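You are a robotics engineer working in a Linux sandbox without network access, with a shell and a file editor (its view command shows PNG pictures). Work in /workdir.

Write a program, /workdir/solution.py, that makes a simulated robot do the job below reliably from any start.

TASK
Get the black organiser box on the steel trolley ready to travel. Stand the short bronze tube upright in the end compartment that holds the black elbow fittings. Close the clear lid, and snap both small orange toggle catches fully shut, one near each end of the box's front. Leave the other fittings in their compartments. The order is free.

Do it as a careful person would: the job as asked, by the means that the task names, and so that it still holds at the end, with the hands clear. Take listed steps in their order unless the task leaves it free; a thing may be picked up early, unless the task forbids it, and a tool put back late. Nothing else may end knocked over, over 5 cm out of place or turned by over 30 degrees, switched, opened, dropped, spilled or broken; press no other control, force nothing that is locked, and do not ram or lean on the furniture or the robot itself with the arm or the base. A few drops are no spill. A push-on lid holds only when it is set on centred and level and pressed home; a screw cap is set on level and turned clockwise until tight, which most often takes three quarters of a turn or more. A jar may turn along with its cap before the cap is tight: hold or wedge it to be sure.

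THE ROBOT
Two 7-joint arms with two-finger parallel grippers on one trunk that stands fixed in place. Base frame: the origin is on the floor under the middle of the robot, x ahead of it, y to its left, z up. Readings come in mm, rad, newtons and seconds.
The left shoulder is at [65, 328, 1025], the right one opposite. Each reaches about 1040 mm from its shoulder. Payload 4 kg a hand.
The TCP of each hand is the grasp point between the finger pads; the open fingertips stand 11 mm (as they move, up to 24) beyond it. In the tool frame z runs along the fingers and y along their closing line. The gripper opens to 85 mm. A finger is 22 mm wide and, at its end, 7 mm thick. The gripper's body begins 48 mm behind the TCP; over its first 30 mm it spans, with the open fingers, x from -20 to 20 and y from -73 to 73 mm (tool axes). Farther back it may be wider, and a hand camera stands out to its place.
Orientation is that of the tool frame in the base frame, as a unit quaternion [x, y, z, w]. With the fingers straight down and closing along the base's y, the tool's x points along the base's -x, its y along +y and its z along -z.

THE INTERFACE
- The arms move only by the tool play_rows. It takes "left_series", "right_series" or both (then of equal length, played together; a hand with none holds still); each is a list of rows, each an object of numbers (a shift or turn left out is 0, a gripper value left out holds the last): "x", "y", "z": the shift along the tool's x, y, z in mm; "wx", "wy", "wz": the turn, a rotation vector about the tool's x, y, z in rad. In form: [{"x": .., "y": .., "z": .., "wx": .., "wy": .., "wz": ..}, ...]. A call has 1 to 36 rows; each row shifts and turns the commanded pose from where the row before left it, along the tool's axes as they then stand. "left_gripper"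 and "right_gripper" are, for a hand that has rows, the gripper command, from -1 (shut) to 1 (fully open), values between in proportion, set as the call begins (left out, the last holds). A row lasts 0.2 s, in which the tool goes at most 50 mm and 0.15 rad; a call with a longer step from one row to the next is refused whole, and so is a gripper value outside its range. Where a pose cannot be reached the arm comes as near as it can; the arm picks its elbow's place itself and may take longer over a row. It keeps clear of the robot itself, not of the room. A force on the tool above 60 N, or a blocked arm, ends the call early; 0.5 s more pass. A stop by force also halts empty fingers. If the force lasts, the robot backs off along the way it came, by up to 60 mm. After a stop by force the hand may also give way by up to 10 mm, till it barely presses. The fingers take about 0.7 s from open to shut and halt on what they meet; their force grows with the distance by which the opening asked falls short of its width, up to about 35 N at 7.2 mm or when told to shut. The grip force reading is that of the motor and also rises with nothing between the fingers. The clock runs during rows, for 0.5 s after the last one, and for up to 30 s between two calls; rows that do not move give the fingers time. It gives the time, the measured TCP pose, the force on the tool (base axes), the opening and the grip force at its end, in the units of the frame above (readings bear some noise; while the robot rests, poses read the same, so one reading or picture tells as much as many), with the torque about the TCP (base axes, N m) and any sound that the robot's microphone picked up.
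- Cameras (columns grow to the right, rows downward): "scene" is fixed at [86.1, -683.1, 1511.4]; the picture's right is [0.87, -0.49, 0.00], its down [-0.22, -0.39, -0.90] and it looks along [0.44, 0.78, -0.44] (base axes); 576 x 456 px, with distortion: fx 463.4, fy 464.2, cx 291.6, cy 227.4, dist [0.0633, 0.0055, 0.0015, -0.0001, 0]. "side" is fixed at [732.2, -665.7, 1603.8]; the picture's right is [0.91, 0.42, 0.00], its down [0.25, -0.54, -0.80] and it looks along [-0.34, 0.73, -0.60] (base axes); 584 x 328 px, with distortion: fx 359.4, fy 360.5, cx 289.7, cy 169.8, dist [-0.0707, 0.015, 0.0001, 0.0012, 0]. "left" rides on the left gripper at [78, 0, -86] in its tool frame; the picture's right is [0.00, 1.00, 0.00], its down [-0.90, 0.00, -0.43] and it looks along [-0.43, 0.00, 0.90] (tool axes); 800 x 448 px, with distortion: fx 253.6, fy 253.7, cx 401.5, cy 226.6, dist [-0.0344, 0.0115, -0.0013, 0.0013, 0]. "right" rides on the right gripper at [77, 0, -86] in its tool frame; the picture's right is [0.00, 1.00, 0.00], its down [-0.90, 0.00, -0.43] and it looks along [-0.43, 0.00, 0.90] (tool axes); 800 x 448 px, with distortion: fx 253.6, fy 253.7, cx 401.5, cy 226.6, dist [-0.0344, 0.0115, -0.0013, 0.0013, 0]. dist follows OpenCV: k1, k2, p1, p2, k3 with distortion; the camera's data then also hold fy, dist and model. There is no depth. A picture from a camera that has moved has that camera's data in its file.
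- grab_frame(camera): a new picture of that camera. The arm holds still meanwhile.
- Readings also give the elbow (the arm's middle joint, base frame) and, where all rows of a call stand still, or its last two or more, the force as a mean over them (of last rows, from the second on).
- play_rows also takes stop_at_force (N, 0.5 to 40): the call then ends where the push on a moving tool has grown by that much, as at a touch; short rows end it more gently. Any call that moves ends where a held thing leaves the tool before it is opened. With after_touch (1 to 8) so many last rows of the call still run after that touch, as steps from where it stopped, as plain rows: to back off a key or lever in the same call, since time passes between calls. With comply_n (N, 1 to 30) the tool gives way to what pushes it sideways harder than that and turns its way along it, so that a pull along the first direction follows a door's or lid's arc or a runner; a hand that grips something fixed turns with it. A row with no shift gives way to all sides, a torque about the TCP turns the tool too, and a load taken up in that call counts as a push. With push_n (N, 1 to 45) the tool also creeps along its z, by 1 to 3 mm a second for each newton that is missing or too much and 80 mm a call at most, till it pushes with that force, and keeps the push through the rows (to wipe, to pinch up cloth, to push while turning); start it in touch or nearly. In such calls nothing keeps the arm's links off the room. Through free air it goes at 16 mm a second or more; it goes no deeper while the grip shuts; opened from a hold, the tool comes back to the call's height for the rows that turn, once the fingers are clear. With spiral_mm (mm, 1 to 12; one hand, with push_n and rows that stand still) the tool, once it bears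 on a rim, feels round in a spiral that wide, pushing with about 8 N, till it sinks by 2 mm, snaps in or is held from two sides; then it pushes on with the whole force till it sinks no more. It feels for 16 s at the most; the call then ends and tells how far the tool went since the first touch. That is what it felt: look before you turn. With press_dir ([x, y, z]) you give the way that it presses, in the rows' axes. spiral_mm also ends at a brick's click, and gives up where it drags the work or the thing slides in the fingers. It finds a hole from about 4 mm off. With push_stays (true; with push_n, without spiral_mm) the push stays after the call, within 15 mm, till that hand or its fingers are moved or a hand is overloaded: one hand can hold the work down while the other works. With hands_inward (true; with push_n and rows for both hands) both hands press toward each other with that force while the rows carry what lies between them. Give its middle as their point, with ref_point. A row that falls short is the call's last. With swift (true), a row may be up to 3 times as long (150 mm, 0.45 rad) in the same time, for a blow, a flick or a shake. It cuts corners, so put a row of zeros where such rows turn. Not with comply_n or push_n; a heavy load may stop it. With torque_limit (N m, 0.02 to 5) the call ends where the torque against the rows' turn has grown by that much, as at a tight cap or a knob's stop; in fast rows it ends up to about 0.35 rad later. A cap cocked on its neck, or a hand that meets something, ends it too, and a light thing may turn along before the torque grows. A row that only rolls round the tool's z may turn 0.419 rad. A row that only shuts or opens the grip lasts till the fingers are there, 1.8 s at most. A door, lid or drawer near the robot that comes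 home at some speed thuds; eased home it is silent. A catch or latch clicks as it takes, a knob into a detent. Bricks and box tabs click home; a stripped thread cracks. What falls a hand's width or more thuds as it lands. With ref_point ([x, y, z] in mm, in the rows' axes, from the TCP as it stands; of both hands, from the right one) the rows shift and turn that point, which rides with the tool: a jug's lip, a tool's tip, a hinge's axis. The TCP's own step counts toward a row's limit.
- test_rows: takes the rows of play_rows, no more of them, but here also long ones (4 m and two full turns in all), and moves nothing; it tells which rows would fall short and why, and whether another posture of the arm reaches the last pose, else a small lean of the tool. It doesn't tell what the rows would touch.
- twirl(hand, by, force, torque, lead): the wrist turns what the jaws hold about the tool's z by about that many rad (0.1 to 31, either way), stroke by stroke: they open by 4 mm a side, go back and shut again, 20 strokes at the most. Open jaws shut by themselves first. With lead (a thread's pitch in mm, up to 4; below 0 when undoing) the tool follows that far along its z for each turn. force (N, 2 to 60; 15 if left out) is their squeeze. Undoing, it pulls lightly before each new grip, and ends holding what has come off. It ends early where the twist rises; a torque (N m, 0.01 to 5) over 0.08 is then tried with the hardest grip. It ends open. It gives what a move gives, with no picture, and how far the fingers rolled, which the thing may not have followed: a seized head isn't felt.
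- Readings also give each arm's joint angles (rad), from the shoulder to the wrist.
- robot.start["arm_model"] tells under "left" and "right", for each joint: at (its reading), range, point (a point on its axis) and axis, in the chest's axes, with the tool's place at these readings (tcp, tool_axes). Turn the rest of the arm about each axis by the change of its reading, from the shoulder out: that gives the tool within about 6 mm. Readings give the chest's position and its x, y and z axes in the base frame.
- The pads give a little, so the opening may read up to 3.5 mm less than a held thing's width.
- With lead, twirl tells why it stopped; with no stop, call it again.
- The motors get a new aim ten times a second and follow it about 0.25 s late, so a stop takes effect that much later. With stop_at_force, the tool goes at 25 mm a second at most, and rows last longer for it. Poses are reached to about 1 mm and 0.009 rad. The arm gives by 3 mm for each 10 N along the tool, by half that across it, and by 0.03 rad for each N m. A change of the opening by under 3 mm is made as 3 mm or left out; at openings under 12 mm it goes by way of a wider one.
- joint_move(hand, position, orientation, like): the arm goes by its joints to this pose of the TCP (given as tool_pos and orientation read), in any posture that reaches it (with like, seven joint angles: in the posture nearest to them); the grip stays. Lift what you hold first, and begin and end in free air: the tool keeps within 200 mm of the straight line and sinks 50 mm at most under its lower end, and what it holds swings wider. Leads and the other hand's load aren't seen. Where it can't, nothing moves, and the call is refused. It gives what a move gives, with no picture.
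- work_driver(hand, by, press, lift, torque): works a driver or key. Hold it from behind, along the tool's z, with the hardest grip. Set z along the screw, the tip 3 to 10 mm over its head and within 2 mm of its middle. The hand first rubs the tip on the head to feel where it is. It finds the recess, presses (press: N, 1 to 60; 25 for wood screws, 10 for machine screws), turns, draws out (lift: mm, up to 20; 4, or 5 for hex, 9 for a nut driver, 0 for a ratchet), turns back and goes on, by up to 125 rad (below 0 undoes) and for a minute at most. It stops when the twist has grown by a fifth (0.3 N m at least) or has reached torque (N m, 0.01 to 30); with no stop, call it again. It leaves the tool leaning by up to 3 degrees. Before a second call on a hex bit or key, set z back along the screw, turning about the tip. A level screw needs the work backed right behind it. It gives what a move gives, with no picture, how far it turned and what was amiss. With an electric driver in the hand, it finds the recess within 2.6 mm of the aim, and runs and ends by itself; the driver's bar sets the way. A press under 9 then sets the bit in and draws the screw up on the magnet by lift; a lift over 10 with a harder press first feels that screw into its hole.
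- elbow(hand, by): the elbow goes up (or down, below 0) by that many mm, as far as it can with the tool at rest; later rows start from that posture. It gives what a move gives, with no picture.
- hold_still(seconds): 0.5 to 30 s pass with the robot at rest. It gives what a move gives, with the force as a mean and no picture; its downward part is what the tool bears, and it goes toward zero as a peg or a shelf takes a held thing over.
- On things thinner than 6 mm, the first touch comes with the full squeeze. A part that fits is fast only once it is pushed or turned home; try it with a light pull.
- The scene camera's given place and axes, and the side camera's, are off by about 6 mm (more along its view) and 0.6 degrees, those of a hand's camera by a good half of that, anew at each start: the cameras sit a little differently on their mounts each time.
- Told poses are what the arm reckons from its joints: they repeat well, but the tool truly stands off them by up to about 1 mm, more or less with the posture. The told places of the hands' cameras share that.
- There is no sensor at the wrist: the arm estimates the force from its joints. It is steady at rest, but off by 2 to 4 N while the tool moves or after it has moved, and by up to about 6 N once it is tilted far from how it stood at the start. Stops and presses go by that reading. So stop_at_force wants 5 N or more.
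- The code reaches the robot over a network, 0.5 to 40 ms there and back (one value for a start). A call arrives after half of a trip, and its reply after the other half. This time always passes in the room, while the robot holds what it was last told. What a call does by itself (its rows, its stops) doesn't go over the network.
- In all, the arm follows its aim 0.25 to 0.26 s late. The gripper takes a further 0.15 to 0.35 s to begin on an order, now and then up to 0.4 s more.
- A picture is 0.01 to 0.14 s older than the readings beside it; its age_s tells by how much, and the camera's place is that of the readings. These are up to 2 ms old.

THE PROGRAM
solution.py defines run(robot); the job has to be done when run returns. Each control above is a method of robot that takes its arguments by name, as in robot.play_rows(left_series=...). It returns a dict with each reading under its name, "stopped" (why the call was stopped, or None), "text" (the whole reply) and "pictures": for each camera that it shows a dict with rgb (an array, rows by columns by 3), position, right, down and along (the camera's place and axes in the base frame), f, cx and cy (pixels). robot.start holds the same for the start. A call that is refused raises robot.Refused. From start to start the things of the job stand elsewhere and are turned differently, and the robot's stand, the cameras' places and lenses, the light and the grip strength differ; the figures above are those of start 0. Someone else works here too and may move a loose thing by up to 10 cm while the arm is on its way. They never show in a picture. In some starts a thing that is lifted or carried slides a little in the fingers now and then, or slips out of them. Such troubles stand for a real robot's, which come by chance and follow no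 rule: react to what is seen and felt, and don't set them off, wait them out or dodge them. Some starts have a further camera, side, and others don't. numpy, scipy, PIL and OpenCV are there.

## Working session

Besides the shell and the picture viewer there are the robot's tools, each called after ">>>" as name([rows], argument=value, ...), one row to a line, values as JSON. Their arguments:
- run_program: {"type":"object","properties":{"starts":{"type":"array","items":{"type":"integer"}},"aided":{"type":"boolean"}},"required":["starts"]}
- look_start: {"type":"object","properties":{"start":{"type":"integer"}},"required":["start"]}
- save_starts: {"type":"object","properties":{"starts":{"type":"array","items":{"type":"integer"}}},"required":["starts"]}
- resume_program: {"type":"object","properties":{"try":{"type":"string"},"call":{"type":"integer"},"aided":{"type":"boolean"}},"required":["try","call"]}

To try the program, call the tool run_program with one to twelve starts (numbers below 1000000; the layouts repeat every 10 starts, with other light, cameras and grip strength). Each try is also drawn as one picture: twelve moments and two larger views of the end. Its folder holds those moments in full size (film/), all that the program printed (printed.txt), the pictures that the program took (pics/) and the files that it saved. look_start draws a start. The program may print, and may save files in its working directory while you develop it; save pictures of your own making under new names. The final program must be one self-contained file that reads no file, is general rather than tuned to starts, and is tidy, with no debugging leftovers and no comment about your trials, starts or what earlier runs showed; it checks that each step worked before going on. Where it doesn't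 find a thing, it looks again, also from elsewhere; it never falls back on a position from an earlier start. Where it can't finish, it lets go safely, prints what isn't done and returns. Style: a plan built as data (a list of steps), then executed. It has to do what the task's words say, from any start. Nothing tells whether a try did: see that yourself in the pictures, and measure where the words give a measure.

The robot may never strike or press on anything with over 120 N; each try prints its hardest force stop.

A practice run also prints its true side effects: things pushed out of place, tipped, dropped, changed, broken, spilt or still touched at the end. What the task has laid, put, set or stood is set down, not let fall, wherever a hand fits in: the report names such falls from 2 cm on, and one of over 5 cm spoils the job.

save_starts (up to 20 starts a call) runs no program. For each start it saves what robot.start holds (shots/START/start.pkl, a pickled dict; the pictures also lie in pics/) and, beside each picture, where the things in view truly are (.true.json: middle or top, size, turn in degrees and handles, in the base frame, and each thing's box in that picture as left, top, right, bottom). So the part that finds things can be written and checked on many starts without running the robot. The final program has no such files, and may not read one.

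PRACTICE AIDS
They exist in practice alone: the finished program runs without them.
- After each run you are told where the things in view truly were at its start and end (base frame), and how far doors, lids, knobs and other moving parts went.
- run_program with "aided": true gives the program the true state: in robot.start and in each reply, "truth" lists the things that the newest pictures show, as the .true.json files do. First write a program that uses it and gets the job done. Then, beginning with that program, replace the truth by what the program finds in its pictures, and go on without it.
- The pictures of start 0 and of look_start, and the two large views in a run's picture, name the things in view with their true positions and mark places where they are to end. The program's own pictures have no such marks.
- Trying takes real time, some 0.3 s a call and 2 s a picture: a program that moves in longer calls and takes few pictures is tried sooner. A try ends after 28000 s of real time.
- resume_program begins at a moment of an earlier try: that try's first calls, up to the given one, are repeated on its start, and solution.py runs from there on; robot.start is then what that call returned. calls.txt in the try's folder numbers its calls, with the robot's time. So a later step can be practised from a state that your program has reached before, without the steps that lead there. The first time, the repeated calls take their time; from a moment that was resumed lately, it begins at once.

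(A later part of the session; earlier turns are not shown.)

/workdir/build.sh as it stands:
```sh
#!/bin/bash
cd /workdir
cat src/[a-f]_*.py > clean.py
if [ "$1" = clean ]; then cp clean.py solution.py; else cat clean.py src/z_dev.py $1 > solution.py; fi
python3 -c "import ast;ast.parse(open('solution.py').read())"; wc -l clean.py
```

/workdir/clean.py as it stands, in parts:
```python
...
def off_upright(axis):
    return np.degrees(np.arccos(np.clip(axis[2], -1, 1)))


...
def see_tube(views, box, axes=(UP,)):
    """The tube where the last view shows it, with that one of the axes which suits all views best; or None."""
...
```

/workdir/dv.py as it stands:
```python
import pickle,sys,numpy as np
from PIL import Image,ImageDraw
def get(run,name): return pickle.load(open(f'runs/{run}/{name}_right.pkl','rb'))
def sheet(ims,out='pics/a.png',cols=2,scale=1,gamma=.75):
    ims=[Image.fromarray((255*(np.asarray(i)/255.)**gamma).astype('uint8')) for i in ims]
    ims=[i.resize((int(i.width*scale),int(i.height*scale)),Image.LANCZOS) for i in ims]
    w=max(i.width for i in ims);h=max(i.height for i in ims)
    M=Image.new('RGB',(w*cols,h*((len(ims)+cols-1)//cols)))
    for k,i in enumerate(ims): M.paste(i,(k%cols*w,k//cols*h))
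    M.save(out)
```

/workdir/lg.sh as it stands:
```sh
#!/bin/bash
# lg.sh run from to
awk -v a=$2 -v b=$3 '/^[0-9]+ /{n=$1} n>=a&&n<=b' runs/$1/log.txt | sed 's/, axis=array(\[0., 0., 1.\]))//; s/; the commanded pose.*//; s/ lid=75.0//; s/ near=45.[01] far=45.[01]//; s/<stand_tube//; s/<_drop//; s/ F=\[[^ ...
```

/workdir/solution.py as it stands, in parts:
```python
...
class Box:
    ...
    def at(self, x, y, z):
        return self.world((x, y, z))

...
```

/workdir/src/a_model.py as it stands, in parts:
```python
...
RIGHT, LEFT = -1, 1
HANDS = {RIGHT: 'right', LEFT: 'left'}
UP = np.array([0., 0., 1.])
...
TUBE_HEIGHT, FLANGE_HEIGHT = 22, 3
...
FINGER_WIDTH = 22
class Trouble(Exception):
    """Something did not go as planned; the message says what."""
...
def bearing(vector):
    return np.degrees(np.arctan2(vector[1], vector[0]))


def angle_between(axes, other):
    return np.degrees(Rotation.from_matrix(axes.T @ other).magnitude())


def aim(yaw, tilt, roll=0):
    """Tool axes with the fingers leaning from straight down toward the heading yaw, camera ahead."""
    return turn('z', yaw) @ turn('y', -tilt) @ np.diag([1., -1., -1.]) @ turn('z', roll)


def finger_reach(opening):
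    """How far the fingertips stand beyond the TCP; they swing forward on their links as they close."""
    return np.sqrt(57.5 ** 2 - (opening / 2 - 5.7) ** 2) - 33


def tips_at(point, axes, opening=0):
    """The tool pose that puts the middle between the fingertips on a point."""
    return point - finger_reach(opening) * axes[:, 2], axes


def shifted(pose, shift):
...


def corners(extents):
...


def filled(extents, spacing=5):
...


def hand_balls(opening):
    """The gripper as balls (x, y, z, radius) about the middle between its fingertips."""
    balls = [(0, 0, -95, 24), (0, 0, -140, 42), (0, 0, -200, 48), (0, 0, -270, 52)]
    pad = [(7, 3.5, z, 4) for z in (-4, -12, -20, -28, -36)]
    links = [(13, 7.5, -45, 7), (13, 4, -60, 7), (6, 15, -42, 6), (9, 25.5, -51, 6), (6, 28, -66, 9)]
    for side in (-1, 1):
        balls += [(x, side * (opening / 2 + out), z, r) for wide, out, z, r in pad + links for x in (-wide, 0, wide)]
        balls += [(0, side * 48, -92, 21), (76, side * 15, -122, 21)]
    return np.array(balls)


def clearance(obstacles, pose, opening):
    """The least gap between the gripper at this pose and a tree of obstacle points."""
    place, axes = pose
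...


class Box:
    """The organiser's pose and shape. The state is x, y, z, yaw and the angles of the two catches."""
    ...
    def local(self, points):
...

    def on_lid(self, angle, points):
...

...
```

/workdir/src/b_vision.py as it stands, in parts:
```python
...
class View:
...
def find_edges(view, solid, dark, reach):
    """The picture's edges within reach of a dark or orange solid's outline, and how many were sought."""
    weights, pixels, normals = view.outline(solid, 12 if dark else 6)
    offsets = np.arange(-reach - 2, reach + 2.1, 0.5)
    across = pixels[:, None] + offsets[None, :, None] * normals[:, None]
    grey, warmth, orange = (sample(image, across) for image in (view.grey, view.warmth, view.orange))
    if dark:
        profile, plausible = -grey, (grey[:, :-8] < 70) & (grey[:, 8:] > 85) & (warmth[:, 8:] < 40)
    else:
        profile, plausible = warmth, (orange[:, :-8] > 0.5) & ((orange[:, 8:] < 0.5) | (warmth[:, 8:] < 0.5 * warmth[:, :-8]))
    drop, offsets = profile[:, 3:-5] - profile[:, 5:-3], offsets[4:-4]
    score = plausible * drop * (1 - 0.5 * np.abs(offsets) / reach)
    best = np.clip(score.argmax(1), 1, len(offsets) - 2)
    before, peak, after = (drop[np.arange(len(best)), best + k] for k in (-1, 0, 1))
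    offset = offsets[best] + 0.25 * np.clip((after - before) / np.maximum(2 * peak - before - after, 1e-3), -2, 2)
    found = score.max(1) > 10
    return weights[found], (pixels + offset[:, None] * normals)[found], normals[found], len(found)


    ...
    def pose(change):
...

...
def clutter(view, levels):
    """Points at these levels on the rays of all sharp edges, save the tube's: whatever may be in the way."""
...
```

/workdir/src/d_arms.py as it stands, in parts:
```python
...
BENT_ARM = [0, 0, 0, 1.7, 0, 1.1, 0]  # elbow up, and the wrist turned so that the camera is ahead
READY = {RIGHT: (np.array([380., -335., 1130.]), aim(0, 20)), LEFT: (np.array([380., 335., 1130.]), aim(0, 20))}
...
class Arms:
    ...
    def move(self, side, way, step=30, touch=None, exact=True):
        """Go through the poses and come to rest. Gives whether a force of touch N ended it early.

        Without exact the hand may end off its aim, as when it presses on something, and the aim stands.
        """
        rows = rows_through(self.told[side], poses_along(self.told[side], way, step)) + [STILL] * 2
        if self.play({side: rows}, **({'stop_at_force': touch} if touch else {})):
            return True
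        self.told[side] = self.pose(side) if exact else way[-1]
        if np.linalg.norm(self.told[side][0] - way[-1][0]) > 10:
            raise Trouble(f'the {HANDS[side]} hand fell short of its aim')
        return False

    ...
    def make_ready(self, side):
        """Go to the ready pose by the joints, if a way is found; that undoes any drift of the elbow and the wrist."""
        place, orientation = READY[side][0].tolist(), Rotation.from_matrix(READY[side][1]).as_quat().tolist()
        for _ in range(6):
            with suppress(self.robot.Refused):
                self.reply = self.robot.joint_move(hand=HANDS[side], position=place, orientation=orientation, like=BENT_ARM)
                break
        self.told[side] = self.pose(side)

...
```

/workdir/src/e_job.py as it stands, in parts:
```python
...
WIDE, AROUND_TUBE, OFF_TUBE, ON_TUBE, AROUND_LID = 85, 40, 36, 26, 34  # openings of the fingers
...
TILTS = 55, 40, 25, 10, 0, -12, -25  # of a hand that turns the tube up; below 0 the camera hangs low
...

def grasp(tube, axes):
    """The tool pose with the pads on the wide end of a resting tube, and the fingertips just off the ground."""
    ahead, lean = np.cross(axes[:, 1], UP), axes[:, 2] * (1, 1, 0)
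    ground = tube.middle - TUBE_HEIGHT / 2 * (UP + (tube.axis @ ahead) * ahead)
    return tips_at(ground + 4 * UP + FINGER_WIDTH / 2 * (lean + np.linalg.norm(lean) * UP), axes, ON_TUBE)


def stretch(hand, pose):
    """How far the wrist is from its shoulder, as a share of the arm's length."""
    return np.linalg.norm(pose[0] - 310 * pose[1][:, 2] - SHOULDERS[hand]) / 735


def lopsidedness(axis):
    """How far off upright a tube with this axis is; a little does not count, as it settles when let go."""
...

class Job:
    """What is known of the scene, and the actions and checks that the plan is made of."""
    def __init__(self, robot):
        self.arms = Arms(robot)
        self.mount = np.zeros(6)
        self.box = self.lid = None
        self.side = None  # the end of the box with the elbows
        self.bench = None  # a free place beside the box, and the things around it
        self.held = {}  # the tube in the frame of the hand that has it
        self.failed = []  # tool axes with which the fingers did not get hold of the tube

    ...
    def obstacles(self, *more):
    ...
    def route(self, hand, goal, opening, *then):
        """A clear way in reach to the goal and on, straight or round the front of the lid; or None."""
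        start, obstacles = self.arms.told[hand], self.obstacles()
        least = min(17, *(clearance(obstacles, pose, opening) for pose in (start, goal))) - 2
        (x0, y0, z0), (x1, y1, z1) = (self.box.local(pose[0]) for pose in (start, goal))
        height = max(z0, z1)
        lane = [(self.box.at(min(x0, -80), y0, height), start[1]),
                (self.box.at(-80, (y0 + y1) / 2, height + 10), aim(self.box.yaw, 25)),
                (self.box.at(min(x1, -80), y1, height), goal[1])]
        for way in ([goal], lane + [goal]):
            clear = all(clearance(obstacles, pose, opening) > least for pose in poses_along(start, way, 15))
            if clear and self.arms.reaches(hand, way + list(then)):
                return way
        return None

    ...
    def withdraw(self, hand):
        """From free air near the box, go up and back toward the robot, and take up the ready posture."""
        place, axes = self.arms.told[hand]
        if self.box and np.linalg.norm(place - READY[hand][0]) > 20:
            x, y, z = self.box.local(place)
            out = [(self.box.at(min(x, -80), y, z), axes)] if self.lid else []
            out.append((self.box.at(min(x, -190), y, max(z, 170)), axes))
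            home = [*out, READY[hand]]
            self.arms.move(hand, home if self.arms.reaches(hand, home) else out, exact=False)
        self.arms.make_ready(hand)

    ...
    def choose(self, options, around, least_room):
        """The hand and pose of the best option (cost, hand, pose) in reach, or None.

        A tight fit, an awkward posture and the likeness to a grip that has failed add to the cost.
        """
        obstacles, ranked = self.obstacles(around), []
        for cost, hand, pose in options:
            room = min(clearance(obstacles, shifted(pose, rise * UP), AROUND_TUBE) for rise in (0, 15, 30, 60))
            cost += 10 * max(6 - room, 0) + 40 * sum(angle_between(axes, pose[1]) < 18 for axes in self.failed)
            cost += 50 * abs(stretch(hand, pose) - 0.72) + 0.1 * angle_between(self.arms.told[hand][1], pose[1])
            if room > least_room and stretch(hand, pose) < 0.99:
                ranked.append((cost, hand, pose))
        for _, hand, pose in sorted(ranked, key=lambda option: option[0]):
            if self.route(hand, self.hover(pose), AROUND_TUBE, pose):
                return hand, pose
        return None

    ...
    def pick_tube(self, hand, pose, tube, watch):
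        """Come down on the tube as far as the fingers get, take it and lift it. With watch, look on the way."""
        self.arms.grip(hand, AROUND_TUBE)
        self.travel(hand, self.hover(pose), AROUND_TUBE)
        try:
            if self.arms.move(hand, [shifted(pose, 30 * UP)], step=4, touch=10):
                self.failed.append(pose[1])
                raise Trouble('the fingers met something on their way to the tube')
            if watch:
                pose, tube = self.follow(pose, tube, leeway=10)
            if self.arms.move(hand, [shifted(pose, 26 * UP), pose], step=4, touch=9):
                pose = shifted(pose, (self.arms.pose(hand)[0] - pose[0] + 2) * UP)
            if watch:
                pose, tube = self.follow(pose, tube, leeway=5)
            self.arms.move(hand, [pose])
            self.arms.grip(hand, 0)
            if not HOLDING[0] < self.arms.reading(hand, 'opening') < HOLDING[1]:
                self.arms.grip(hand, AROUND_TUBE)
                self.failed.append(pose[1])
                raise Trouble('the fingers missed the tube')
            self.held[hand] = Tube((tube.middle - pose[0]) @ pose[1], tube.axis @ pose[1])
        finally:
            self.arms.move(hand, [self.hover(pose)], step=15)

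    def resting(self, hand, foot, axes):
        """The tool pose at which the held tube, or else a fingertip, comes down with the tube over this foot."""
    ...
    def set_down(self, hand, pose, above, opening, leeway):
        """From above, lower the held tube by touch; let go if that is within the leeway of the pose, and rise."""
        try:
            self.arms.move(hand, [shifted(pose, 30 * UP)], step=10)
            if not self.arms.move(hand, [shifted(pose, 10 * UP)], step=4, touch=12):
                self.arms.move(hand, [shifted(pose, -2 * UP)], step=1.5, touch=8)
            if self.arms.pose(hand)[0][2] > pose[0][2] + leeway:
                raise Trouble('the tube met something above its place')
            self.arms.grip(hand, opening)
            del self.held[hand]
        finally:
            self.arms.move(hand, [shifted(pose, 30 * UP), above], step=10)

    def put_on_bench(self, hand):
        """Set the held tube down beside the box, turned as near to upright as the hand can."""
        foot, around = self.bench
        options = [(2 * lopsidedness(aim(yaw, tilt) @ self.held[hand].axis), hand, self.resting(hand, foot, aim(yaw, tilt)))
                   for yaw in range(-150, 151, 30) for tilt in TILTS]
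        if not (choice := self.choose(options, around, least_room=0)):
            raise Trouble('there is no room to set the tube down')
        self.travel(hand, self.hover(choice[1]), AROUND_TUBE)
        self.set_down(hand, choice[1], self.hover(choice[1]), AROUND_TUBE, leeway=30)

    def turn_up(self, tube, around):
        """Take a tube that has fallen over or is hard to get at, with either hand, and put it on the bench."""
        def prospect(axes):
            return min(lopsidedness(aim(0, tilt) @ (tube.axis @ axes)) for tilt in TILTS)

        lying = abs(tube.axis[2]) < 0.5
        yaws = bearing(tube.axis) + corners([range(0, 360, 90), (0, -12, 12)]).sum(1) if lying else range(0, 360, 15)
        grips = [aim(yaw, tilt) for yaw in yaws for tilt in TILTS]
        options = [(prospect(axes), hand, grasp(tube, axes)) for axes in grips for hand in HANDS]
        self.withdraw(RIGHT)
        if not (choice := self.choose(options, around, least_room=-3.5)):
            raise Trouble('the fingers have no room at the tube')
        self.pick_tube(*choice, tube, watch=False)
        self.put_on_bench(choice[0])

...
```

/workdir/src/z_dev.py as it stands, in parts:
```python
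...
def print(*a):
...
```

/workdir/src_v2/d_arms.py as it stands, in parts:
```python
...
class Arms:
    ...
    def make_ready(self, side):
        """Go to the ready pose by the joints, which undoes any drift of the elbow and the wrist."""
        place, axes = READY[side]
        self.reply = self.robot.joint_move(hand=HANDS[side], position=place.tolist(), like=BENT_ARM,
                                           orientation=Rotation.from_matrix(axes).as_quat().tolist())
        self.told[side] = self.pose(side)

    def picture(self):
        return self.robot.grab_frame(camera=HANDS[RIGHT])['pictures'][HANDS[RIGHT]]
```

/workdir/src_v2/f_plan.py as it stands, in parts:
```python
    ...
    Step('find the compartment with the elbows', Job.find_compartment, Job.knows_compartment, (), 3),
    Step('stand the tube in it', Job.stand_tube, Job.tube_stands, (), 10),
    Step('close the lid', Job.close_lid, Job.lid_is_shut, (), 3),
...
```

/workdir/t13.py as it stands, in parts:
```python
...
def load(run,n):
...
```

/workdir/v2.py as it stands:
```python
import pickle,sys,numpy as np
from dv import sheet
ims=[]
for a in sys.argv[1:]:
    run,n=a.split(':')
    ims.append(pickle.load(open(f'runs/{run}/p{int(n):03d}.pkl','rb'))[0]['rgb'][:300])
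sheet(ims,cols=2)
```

View /workdir/pics/a.png

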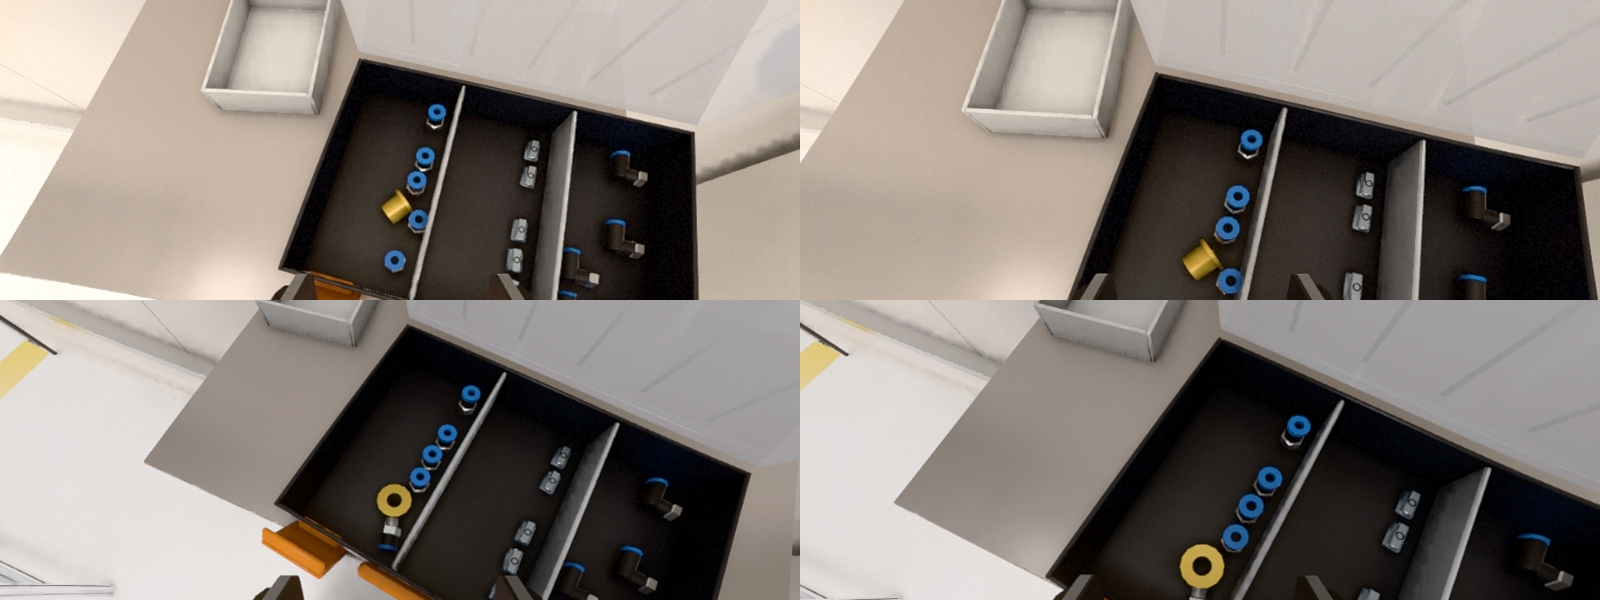

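```bash
cd /workdir && for r in 015_start25 015_start21; do echo $r; ./lg.sh $r 0 900 400 | grep -v TEST | awk '/PIC look_at/{pic=$0} /see_tube/{st=$0} /> choose/{if(!c)c=$0; c=$0} /grip<pick_tube/&&!/o=(39|40)/{g=$0; p=pic; s=st} /left the tool/&&!/##/{print "  "substr(p,index(p,"bush"),40), s; print "  "g; print "  "$0; w=1} w&&/PIC.*bush/{print "  -> "substr($0,index($0,"bush"),40); w=0}' | sed 's/ j=\[[^]]*\]//; s/<turn_up//; s/(.* hand): the held.*//' | cut -c1-140; done
```

```text
015_start25
  bush=([566, -43, 935], -73, 180)    > see_tube [567.1 -42.4 933.7] polar 180 dir -180
  143 t=201.1 grip<pick_tube l [569.5, -40, 952.5] Fz=-1 o=25.6 
  144 t=202.5 pick_tube l [568.8, -40.3, 1016.9] Fz=-0.4 o=0 ['row 5 
  -> bush=([562, -49, 935], -48, 100)
  bush=([562, -49, 935], -48, 100)    > see_tube [564.  -47.3 933.7] polar 100 dir -110
  175 t=246.1 grip<pick_tube r [566.5, -40.6, 950.6] Fz=1.6 o=24.8 
  176 t=247.7 pick_tube r [565.3, -39.5, 1014.7] Fz=-0.4 o=0 ['row 6 
  -> bush=([596, -8, 935], -85, 100)
  bush=([596, -8, 935], -85, 100)    > see_tube [596.8  -7.9 933.7] polar 100 dir 180
  209 t=295.8 grip<pick_tube l [605.4, -9.2, 952.5] Fz=-0.4 o=29.9 
  215 t=306.2 travel<put_on_bench l [549.1, 95.5, 1023] Fz=0.5 o=0 ['row 36 
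  -> bush=([488, 166, 931], 15, 100)
  bush=([488, 166, 931], 15, 100)    > see_tube [488.9 167.4 929.7] polar 100 dir 90
  246 t=348.7 grip<pick_tube l [487.3, 157.3, 946.7] Fz=-1.5 o=29.5 
  250 t=353.8 travel<put_on_bench l [546.3, 147.5, 1013.4] Fz=-1.1 o=0 ['row 12 
  -> bush=([532, 168, 931], -84, 100)
015_start21
  bush=([563, 251, 931], 80, 0) lid=79.7    > see_tube [563.9 251.6 931.4] polar 0 dir 0
  487 t=701.5 grip<pick_tube r [558.5, 248, 951.4] Fz=1 o=24.7 
  490 t=705.5 travel<put_in_box r [561.9, 132.3, 1016.4] Fz=-0.5 o=0 ['row 8 
  -> bush=([534, 111, 935], -4, 100) lid=79.7
  554 PIC look_at_tube<inspect_tube     > see_tube [574.  256.8 931.4] polar 180 dir -180
  565 t=826.7 grip<pick_tube l [574.7, 262.5, 951] Fz=0.2 o=25.8 
  566 t=828.1 pick_tube l [573.4, 262.5, 1017.7] Fz=0.9 o=0 ['row 6 
  -> bush=([581, 257, 931], 158, 100) lid=79.
```

```bash
cd /workdir && n=$(grep -n "lid=79" runs/015_start21/log.txt | head -1 | cut -d: -f1); head -$n runs/015_start21/log.txt | grep -v "TEST\|guess" | tail -24 | sed 's/<turn_up//; s/<stand_tube//; s/<get_ready//; s/\.0\b//g' | cut -c1-150; grep -h -A1 "PIC put_in_box" runs/015_*/log.txt | grep fit_box | cut -c1-100
```

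```text
311 t=458.5 make_ready<withdraw r [380.4, -335.5, 1129.4] F=[0.6, -0.4, -1.9] o=85.1 j=[-0, -0.2, -0, 1.9, -0, 1.2, 0] 
   > choose (1, 'yaw', 45, 'tilt', 0, 'room', -1, 'strain', 0.83)
313 t=459.9 grip<pick_tube l [298.9, 479.9, 1129.3] F=[-0.4, 1.4, 1.7] o=40.7 j=[-0.2, -0.1, 0.3, 1.7, 0, 1.6, 0.2] 
315 t=464.3 travel<pick_tube l [579.7, 91, 1019.7] F=[2.6, 1.7, 2] o=40.7 j=[0.4, 0.7, -0, 1, 0, 1.5, -1.2] 
316 t=467.2 pick_tube l [578.9, 91.1, 982.5] F=[1.8, 2.9, 1.8] o=40.3 j=[0.4, 0.7, -0, 1.1, 0, 1.4, -1.2] 
317 t=468.8 pick_tube l [579, 91.1, 981.8] F=[1.8, 3, -1] o=40.3 j=[0.4, 0.7, -0, 1.1, 0, 1.4, -1.2] ["stopped in row 5 (left hand): the force on the 
318 t=469.9 pick_tube l [577.9, 91.1, 983.1] F=[0, 3, 0.6] o=40.7 j=[0.4, 0.7, -0, 1.1, 0, 1.4, -1.2] 
319 t=471 grip<pick_tube l [577.9, 91.1, 983.4] F=[0.3, 1.5, 1.4] o=23.9 j=[0.4, 0.7, -0, 1.1, 0, 1.4, -1.2] 
320 t=472.6 pick_tube l [578.1, 90.9, 1019.6] F=[1.5, 2, 1] o=23.9 j=[0.4, 0.7, -0, 1, 0, 1.5, -1.2] 
   > choose (1, 'yaw', 30, 'tilt', 10, 'room', 47.1, 'strain', 0.72)
323 t=476.3 travel<put_on_bench l [563.5, 251.6, 1018.7] F=[2.3, 0.2, 1.4] o=23.6 j=[0.2, 0.4, -0, 1.4, 0.1, 1.2, -0.8] 
324 t=477.4 set_down<put_on_bench l [563.7, 251.5, 1011.1] F=[1.4, 2.1, 2.2] o=23.6 j=[0.2, 0.4, -0, 1.5, 0.1, 1.1, -0.8] 
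325 t=479.3 set_down<put_on_bench l [564.3, 251.5, 991.3] F=[1.7, 1.7, 2.2] o=23.6 j=[0.2, 0.4, -0, 1.5, 0.1, 1.1, -0.8] 
326 t=481.9 set_down<put_on_bench l [564.2, 252.5, 979.1] F=[0, 2.9, 1.3] o=23.6 j=[0.2, 0.4, -0, 1.5, 0.1, 1.1, -0.8] 
327 t=483 grip<set_down<put_on_bench l [564.2, 252.5, 979.2] F=[0, 2.8, 1.8] o=40.3 j=[0.2, 0.4, -0, 1.5, 0.1, 1.1, -0.8] 
328 t=484.9 set_down<put_on_bench l [563.6, 251.7, 1019.6] F=[0.7, 1.8, 1.1] o=40.3 j=[0.2, 0.4, -0, 1.4, 0.1, 1.2, -0.8] 
## stand the tube in it: it had to be turned up or brought into the open first
329 t=485.7 make_ready<withdraw r [380.1, -335.1, 1129.7] F=[-0.8, -0.1, -0.6] o=85.1 j=[-0, -0.2, -0, 1.9, -0, 1.2, 0] 
331 t=489.1 withdraw l [380.1, 334.7, 1130.5] F=[0.1, 2, 1.8] o=40.3 j=[0.2, -0.2, 0.2, 1.9, 0.1, 1.2, -0.1] 
332 t=490.4 make_ready<withdraw l [380.1, 334.8, 1130.3] F=[0.1, 1.7, 1.1] o=40.3 j=[-0, -0.2, -0, 1.8, -0, 1.2, 0] 
333 t=492.5 get_ready l [300.1, 480.2, 1128.7] F=[1.2, 1.7, 1.8] o=40.3 j=[-0.2, -0.1, 0.3, 1.7, 0, 1.6, 0.2] 
334 t=493.2 grip r [380.1, -335.1, 1129.7] F=[-0.7, -0.8, -1.3] o=85.1 j=[-0, -0.2, -0, 1.9, -0, 1.2, 0] 
335 t=496.8 locate_box r [373.1, 31.5, 1110.9] F=[1.6, 0.8, -1.9] o=85.1 j=[0.6, 0.4, -0.9, 1.5, 0.9, 1.5, -1.7] 
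336 PIC locate_box bush=([576, 255, 931], 88, 0) lid=79.7 near=45.1 far=45.1 box=([566, 10, 942], -6, 0)
   > fit_box [574.5   9.1 920.4  -6.2  43.2  42.5] [ 1.3 -2.6  9.3 -0.2 -0.2 -0.1] 1.00
   > fit_box [574.7   9.2 920.4  -6.2  43.6  43.1] [ 1.3 -2.6  9.3 -0.2 -0.2 -0.1] 1.00
   > fit_box [574.8   8.8 920.4  -6.2  43.3  42.5] [ 1.3 -2.6  9.3 -0.2 -0.2 -0.1] 1.00
   > fit_box [574.8   8.9 920.4  -6.2  43.4  42.8] [ 1.3 -2.6  9.3 -0.2 -0.2 -0.1] 1.00
   > fit_box [ 644.8 -132.2  919.2   -0.7   44.2   44.1] [-0.7 -0.5  8.4 -0.3  0.1 -0.1] 0.94
```

```bash
cd /workdir && cat > t14.py <<'EOF'
import numpy as np, clean as C
from scipy.spatial import cKDTree
np.set_printoptions(precision=0,suppress=True)
box=C.Box([573.2,9.5,920,-6.2,45,45])
for ang in (75,79.7):
  ob=cKDTree(box.on_lid(ang,C.filled(C.LID,2)))
  for z in (1019.7,982):
    place,axes=np.array([579.5,91,z]),C.aim(45,0)
    b=C.hand_balls(40); c=place+(b[:,:3]+(0,0,C.finger_reach(40)))@axes.T
    d=ob.query(c)[0]-b[:,3]
    print(ang,z,[(b[k].tolist(),round(float(d[k]))) for k in np.argsort(d)[:4]])
EOF
python3 t14.py; python3 - <<'EOF'
import cv2
im=cv2.imread('/workdir/start0/pics/000_scene.png'); s=cv2.imread('/workdir/start0/pics/000_side.png')
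print(im.shape,s.shape)
import glob; f=sorted(glob.glob('/workdir/runs/013_start17/film/*')); print([x.split('/')[-1] for x in f])
EOF
```

```text
75 1019.7 [([76.0, 15.0, -122.0, 21.0], -7), ([0.0, 0.0, -200.0, 48.0], 11), ([76.0, -15.0, -122.0, 21.0], 15), ([0.0, 48.0, -92.0, 21.0], 22)]
75 982 [([76.0, 15.0, -122.0, 21.0], 3), ([0.0, 0.0, -200.0, 48.0], 13), ([0.0, 0.0, -270.0, 52.0], 22), ([76.0, -15.0, -122.0, 21.0], 25)]
79.7 1019.7 [([76.0, 15.0, -122.0, 21.0], 6), ([0.0, 0.0, -200.0, 48.0], 28), ([76.0, -15.0, -122.0, 21.0], 29), ([0.0, 48.0, -92.0, 21.0], 33)]
79.7 982 [([76.0, 15.0, -122.0, 21.0], 13), ([0.0, 0.0, -200.0, 48.0], 30), ([0.0, 0.0, -270.0, 52.0], 35), ([76.0, -15.0, -122.0, 21.0], 36)]
(456, 576, 3) (328, 584, 3)
['00_0s.png', '01_24s.png', '02_40s.png', '03_57s.png', '04_77s.png', '05_94s.png', '06_121s.png', '07_145s.png', '08_173s.png', '09_203s.png', '10_241s.png', '11_273s.png']
```

```bash
cd /workdir && python3 - <<'EOF'
p='src/e_job.py'; s=open(p).read()
def cut(a,b,new):
    global s
    i=s.index(a); j=s.index(b,i); s=s[:i]+new+s[j:]
def rep(a,b):
    global s
    assert a in s,a
    s=s.replace(a,b)
cut("def grasp(tube, axes):","def stretch(",'''def grasp(tube, axes, level=0):
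    """The tool pose with the fingertips just off the ground, and the pads at this level of a lying tube's axis."""
    ahead, lean = np.cross(axes[:, 1], UP), axes[:, 2] * (1, 1, 0)
    ground = tube.middle - TUBE_HEIGHT / 2 * UP + (level - TUBE_HEIGHT / 2) * (tube.axis @ ahead) * ahead
    return tips_at(ground + 4 * UP + FINGER_WIDTH / 2 * (lean + np.linalg.norm(lean) * UP), axes, ON_TUBE)


''')
rep("least = min(17, *(clearance(obstacles, pose, opening) for pose in (start, goal))) - 2","least = np.clip(min(clearance(obstacles, pose, opening) for pose in (start, goal)) - 2, 3, 15)")
rep("self.arms.move(hand, [shifted(pose, -2 * UP)], step=1.5, touch=8)","self.arms.move(hand, [shifted(pose, -35 * UP)], step=1.5, touch=8)")
cut("        options = [(2 * lopsidedness(","        if not (choice := self.choose(options, around, least_room=0)):\n            raise Trouble('there is no room to set",'''        options = [(2 * lopsidedness(axes @ self.held[hand].axis), hand, self.resting(hand, foot, axes))
                   for axes in itertools.starmap(aim, itertools.product(range(-150, 151, 30), TILTS))]
''')
cut("        lying = abs(tube.axis[2]) < 0.5","        self.withdraw(RIGHT)\n        if not (choice := self.choose(options, around, least_room=-3.5))",'''        yaws, levels = range(0, 360, 15), [0]
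        if abs(tube.axis[2]) < 0.5:
            yaws, levels = bearing(tube.axis) + corners([range(0, 360, 90), (0, -12, 12)]).sum(1), [0, 9, 18]
        options = [(prospect(axes) + 2 * level, hand, grasp(tube, axes, level)) for hand in HANDS for level in levels
                   for axes in itertools.starmap(aim, itertools.product(yaws, TILTS))]
''')
open(p,'w').write(s)
p='src/a_model.py'; s=open(p).read()
rep("(76, side * 15, -122, 21)","(76, side * 15, -122, 25)")
open(p,'w').write(s)
p='src/f_plan.py'; s=open(p).read()
rep("Job.tube_stands, (), 10)","Job.tube_stands, (), 12)")
open(p,'w').write(s)
p='src/b_vision.py'; s=open(p).read()
cut("    if dark:\n        profile, plausible","    drop, offsets =",'''    inner, outer = np.s_[:, :-8], np.s_[:, 8:]
    if dark:
        profile, plausible = -grey, (grey[inner] < 70) & (grey[outer] > 85) & (warmth[outer] < 40)
    else:
        fades = (orange[outer] < 0.5) | (warmth[outer] < 0.5 * warmth[inner])
        profile, plausible = warmth, (orange[inner] > 0.5) & fades
''')
open(p,'w').write(s)
p='src/d_arms.py'; s=open(p).read()
cut("        place, orientation = READY[side][0].tolist()","        self.told[side] = self.pose(side)\n\n    def picture",'''        place, axes = READY[side]
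        for _ in range(6):
            with suppress(self.robot.Refused):
                self.reply = self.robot.joint_move(hand=HANDS[side], position=place.tolist(), like=BENT_ARM,
                                                   orientation=Rotation.from_matrix(axes).as_quat().tolist())
                break
''')
open(p,'w').write(s)
EOF
./build.sh; awk 'length>120{print FILENAME": "FNR": "length}' src/[a-f]*.py
cat > t15.py <<'EOF'
import sys, time, numpy as np, clean as C
from t13 import load
class A: pass
for run,ns in (('015_start29',(70,73)),('014_start8',(153,156)),('015_start21',None),('015_start25',None),('015_start27',None)):
    if ns is None:
        import re
        ns=[int(n) for n in re.findall(r'^(\d+) PIC look_at_tube<inspect_tube<stand_tube',open(f'runs/{run}/log.txt').read(),re.M)[:2]]
    box,v0,_=load(run,ns[0]); _,v1,_=load(run,ns[1])
    j=C.Job.__new__(C.Job); j.box=box; j.lid=75; j.failed=[]; j.arms=A(); j.arms.told={-1:C.READY[-1],1:C.ASIDE}; j.arms.reaches=lambda *a:True
    j.withdraw=lambda h:None; j.put_on_bench=lambda h:None
    tube=C.see_tube([v0,v1],box,C.RESTING_AXES); around=j.clutter(v0)
    def pick(hand,pose,tube,watch):
        ax=pose[1]; print(run,box.local(tube.middle).round(),round(C.off_upright(tube.axis)),round(C.bearing(tube.axis)),'| hand',hand,'yaw',round(C.bearing(np.cross(ax[:,1],-C.UP))),'tilt',round(np.degrees(np.arcsin(ax[2,0]))),'level',[l for l in (0,9,18) if np.allclose(C.grasp(tube,ax,l)[0],pose[0])],'room',round(min(C.clearance(j.obstacles(around),C.shifted(pose,r*C.UP),40) for r in (0,15,30,60)),1))
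    j.pick_tube=pick
    t=time.time(); j.turn_up(tube,around); print('   ',round(time.time()-t,1),'s')
EOF
python3 t15.py
```

```text
1005 clean.py
015_start29 [-26.  89.  15.] 100 130 | hand -1 yaw -38 tilt 55 level [9] room -1.2
    1.0 s
014_start8 [-37. 248.  11.] 100 90 | hand 1 yaw 90 tilt -25 level [0] room 28.3
    1.9 s
015_start21 [-53.  86.  15.] 180 -180 | hand 1 yaw 60 tilt -25 level [0, 9, 18] room -1.5
    1.6 s
015_start25 [-78.  92.  15.] 180 -180 | hand 1 yaw 60 tilt -25 level [0, 9, 18] room 2.6
    1.5 s
015_start27 [-72. 112.  15.] 100 -90 | hand -1 yaw -90 tilt -25 level [0] room 0.3
    2.4 s
```

```bash
cd /workdir && ./lg.sh 015_start25 96 116 170 | grep -v TEST | grep "pick_tube\|see_tube\|PIC look_at\|choose" | sed 's/ j=\[[^]]*\]//; s/<turn_up//' | tail -13 | cut -c1-140; ./lg.sh 015_start25 116 135 170 | grep "PIC look_at" | head -1;  python3 v2.py $(./lg.sh 015_start25 90 110 | grep "PIC look_at" | awk '{print "015_start25:"$1}' | head -2)
```

```text
96 PIC look_at_tube<inspect_tube bush=([567, -43, 935], -73, 180)
   > see_tube [573.1 -40.4 933.7] polar 0 dir 0
99 PIC look_at_tube<inspect_tube bush=([567, -43, 935], -73, 180)
   > see_tube [567.5 -42.3 933.7] polar 180 dir -180
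   > choose (1, 'yaw', 60, 'tilt', -25, 'room', 2.6, 'strain', 0.9)
104 t=143.7 grip<pick_tube l [299.3, 479.8, 1130] Fz=-0.8 o=40 
106 t=148.7 travel<pick_tube l [571.9, -36.5, 1013.7] Fz=-1.2 o=40 
107 t=151.2 pick_tube l [570.5, -37.3, 982.5] Fz=-1.3 o=40 
108 t=152.6 pick_tube l [569.9, -38.5, 980.1] Fz=-0.6 o=40 ["row 4 (left hand): the force on the tool changed by as much as
109 t=153.8 pick_tube l [570.2, -36.8, 982] Fz=-1.2 o=40 
110 t=155.1 grip<pick_tube l [570.2, -36.8, 981.9] Fz=-1.3 o=0 
111 t=156.6 grip<pick_tube l [570.2, -36.8, 981.9] Fz=-1.2 o=40 
112 t=158.2 pick_tube l [570.4, -37, 1015.9] Fz=-0.5 o=40 
129 PIC look_at_tube<inspect_tube bush=([566, -43, 935], -73, 180)
```

View /workdir/pics/a.png

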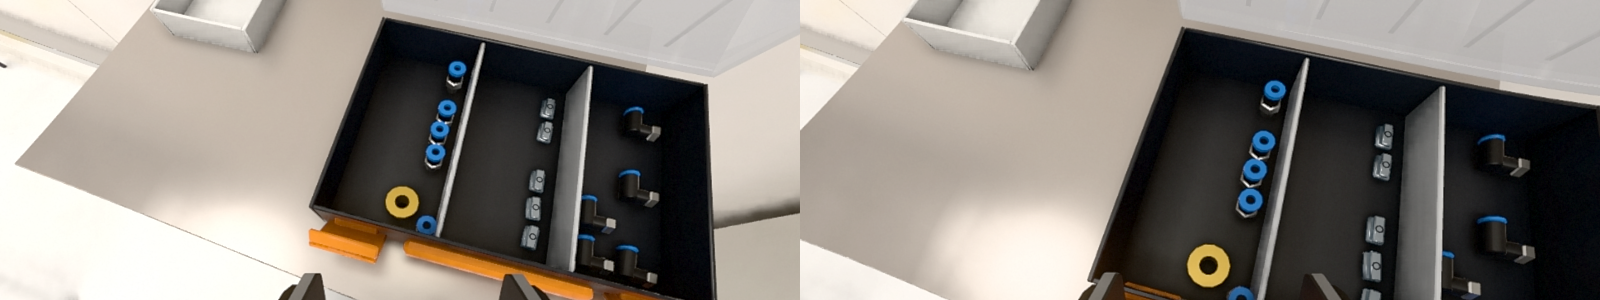

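```bash
cd /workdir && python3 - <<'EOF'
p='src/e_job.py'; s=open(p).read()
def rep(a,b):
    global s
    assert a in s,a
    s=s.replace(a,b)
rep("            cost += 10 * max(6 - room, 0) + 40 * sum(angle_between(axes, pose[1]) < 18 for axes in self.failed)\n",
'''            cost += np.interp(room, (-4, 0, 3, 7), (170, 70, 25, 0))
            cost += 50 * sum(angle_between(axes, pose[1]) < 18 and np.linalg.norm((place - pose[0])[:2]) < 7
                             for place, axes in self.failed)
''')
s=s.replace("self.failed.append(pose[1])","self.failed.append(pose)")
rep("# tool axes with which the fingers did not get hold of the tube","# tool poses at which the fingers did not get hold of the tube")
open(p,'w').write(s)
EOF
./build.sh; python3 t15.py | grep hand; grep -h "heard" runs/013_start1[0357]/log.txt | sed 's/ j=\[[^]]*\]//g; s/ F=\[[^]]*\]//g' | cut -c1-150 | head -14; ./lg.sh 013_start17 66 74 140
```

```text
1007 clean.py
015_start29 [-26.  89.  15.] 100 130 | hand 1 yaw -62 tilt 40 level [18] room 2.2
014_start8 [-37. 248.  11.] 100 90 | hand 1 yaw 90 tilt -25 level [0] room 28.3
015_start21 [-53.  86.  15.] 180 -180 | hand 1 yaw -120 tilt 55 level [0, 9, 18] room -0.7
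015_start25 [-78.  92.  15.] 180 -180 | hand 1 yaw 60 tilt -25 level [0, 9, 18] room 2.6
015_start27 [-72. 112.  15.] 100 -90 | hand -1 yaw -90 tilt -12 level [0] room 1.4
110 t=168.8 close_lid r [454.3, -118.6, 996.0] o=33.9 ['heard: thud']
141 t=228.8 move_both<snap_catch r [706.3, -245.0, 989.9] o=0.0 l [455.5, -236.8, 989.6] o=0.0 ['heard: click']
164 t=280.1 move_both<snap_catch r [453.4, -4.3, 989.9] o=0.0 l [707.2, 4.9, 989.7] o=0.0 ['heard: click']
135 t=222.3 move_both<snap_catch r [703.6, -197.3, 987.8] o=0.0 l [451.0, -188.3, 986.9] o=0.0 ['heard: click']
158 t=273.1 move_both<snap_catch r [452.1, 46.7, 986.3] o=0.0 l [706.0, 54.0, 987.1] o=0.0 ['heard: click']
74 t=125.3 close_lid r [523.7, -140.0, 995.8] o=34.0 ['heard: thud']
106 t=188.0 move_both<snap_catch r [784.1, -242.9, 991.4] o=0.0 l [532.3, -258.4, 989.7] o=0.0 ['heard: click']
132 t=242.9 move_both<snap_catch r [514.2, -24.7, 990.3] o=0.0 l [760.6, 9.1, 994.5] o=0.0 ['heard: click']
74 t=124.8 close_lid r [513.2, -128.6, 992.5] o=33.6 ['heard: thud']
107 t=188.4 move_both<snap_catch r [762.4, -259.4, 987.2] o=0.0 l [510.2, -248.5, 987.3] o=0.0 ['heard: click']
134 t=244.5 move_both<snap_catch r [514.5, -12.1, 985.6] o=0.0 l [765.0, -2.4, 991.1] o=0.0 ['heard: click']
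66 t=102.2 locate_box<close_lid r [469.1, -128.7, 1037.6] Fz=0.3 o=85 j=[0.1, 0.2, -0.7, 1.8, 0.5, 0.9, -1] 
67 PIC locate_box<close_lid bush=([683, -233, 935], -179, 0)
   > fit_box [ 645.1 -130.1  918.2   -0.6   43.6   43.5] [ 1.6 -2.7  0.2 -0.2 -0.   0.2] 0.76
68 t=104.8 close_lid r [520.7, -128, 1218.2] Fz=1.1 o=85 j=[0.1, 0.1, -0.6, 1.5, 0.6, 1.1, -0.9] 
69 PIC close_lid bush=([683, -233, 935], -179, 0)
   > lid_angle 75
70 t=108.7 close_lid r [678.2, -130.9, 1229] Fz=0.5 o=85 j=[0.2, 0.6, -0.7, 0.6, 0.7, 1.6, 1] 
71 t=111.8 close_lid r [700.6, -130.8, 1183.9] Fz=0.6 o=85 j=[0.1, 0.7, -0.7, 0.7, 0.7, 1.5, 1] 
72 t=113.4 grip<close_lid r [700.6, -130.7, 1183.7] Fz=0.6 o=33.6 j=[0.1, 0.7, -0.7, 0.7, 0.7, 1.5, 1] 
73 t=120.5 close_lid r [534.3, -129, 1002.2] Fz=2.1 o=33.6 j=[0.3, 0.3, -0.6, 2.2, 1.8, 0.8, -0.7] 
74 t=124.8 close_lid r [513.2, -128.6, 992.5] Fz=1.6 o=33.6 j=[0.3, 0.3, -0.6, 2.3, 1.8, 0.8, -0.8] ['heard: thud']
```

```bash
cd /workdir && python3 - <<'EOF'
p='src/e_job.py'; s=open(p).read()
a="            out = [(self.box.at(min(x, -80), y, z), axes)] if self.lid else []\n"
assert a in s
s=s.replace(a,"            out = [(self.box.at(ahead, y, max(z, 90)), axes) for ahead in (x, min(x, -80))] if self.lid else []\n")
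s=s.replace('"""From free air near the box, go up and back toward the robot, and take up the ready posture."""','"""Go up and back toward the robot, out from under the open lid, and take up the ready posture."""')
open(p,'w').write(s)
EOF
./build.sh clean; awk 'length>120{print FILENAME": "FNR": "length}' solution.py; python3 - <<'EOF'
import ast,re
src=open('/workdir/solution.py').read(); t=ast.parse(src)
names=set()
for n in ast.walk(t):
    if isinstance(n,(ast.FunctionDef,ast.ClassDef)): names.add(n.name)
for n in t.body:
    if isinstance(n,ast.Assign):
        for x in ast.walk(n.targets[0]):
            if isinstance(x,ast.Name): names.add(x.id)
    if isinstance(n,(ast.Import,ast.ImportFrom)): names|={a.asname or a.name for a in n.names}
print('used once:',[n for n in names if len(re.findall(rf'\b{n}\b',src))<2])
EOF
sed -n '/^# -* job/,/def find_compartment/p' solution.py | head -60
```

```text
1007 clean.py
used once: ['run']
# --------------------------------------------------------------------------------------------- job

# Viewpoints of the right hand as (place, yaw, tilt): in the base frame for a search ...
OVERVIEWS = ((390, -70, 1210), 0, 35), ((400, 130, 1210), 20, 35), ((390, -260, 1210), -10, 35)
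# ... and in the box frame once the box has been seen.
SURVEY = ((-125, -80, 190), 45, 25), ((-125, 80, 190), -40, 25), ((-190, 0, 130), 0, 50)
FRONT = (-200, 0, 190), 0, 35
OVER_CATCHES = (-175, 0, 120), 0, 25
OVER_LID = (-125, 0, 300), 0, 42
SEARCH = ((-150, 170, 200), 20, 35), ((-150, 0, 170), 0, 30), ((-150, -170, 200), -10, 35)

SHOULDERS = {side: np.array([65., side * 328., 1025.]) for side in HANDS}
WIDE, AROUND_TUBE, OFF_TUBE, ON_TUBE, AROUND_LID = 85, 40, 36, 26, 34  # openings of the fingers
HOLDING = 16, 35  # range of the opening with the tube between the pads
CARRY_HEIGHT = 75  # of the fingertips over the trolley; the tube's foot then clears the walls and catches
YAWS = np.arange(-90, 91, 15)  # from which the right hand may come at the tube, against the box's own
TILTS = 55, 40, 25, 10, 0, -12, -25  # of a hand that turns the tube up; below 0 the camera hangs low
SHUT_ANGLE = 4  # a catch that has not snapped springs back farther than this


def grasp(tube, axes, level=0):
    """The tool pose with the fingertips just off the ground, and the pads at this level of a lying tube's axis."""
    ahead, lean = np.cross(axes[:, 1], UP), axes[:, 2] * (1, 1, 0)
    ground = tube.middle - TUBE_HEIGHT / 2 * UP + (level - TUBE_HEIGHT / 2) * (tube.axis @ ahead) * ahead
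    return tips_at(ground + 4 * UP + FINGER_WIDTH / 2 * (lean + np.linalg.norm(lean) * UP), axes, ON_TUBE)


def stretch(hand, pose):
    """How far the wrist is from its shoulder, as a share of the arm's length."""
    return np.linalg.norm(pose[0] - 310 * pose[1][:, 2] - SHOULDERS[hand]) / 735


def lopsidedness(axis):
    """How far off upright a tube with this axis is; a little does not count, as it settles when let go."""
    return max(off_upright(axis), 15)


class Job:
    """What is known of the scene, and the actions and checks that the plan is made of."""

    def __init__(self, robot):
        self.arms = Arms(robot)
        self.mount = np.zeros(6)
        self.box = self.lid = None
        self.side = None  # the end of the box with the elbows
        self.bench = None  # a free place beside the box, and the things around it
        self.held = {}  # the tube in the frame of the hand that has it
        self.failed = []  # tool poses at which the fingers did not get hold of the tube

    # Looking

    def look(self, *way):
        if way:
            self.arms.move(RIGHT, way)
        return View(self.arms.picture(), self.mount)

    def viewpoint(self, box, place, yaw, tilt):
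        return box.at(*place), aim(box.yaw + yaw, tilt)

    def locate_box(self):
```

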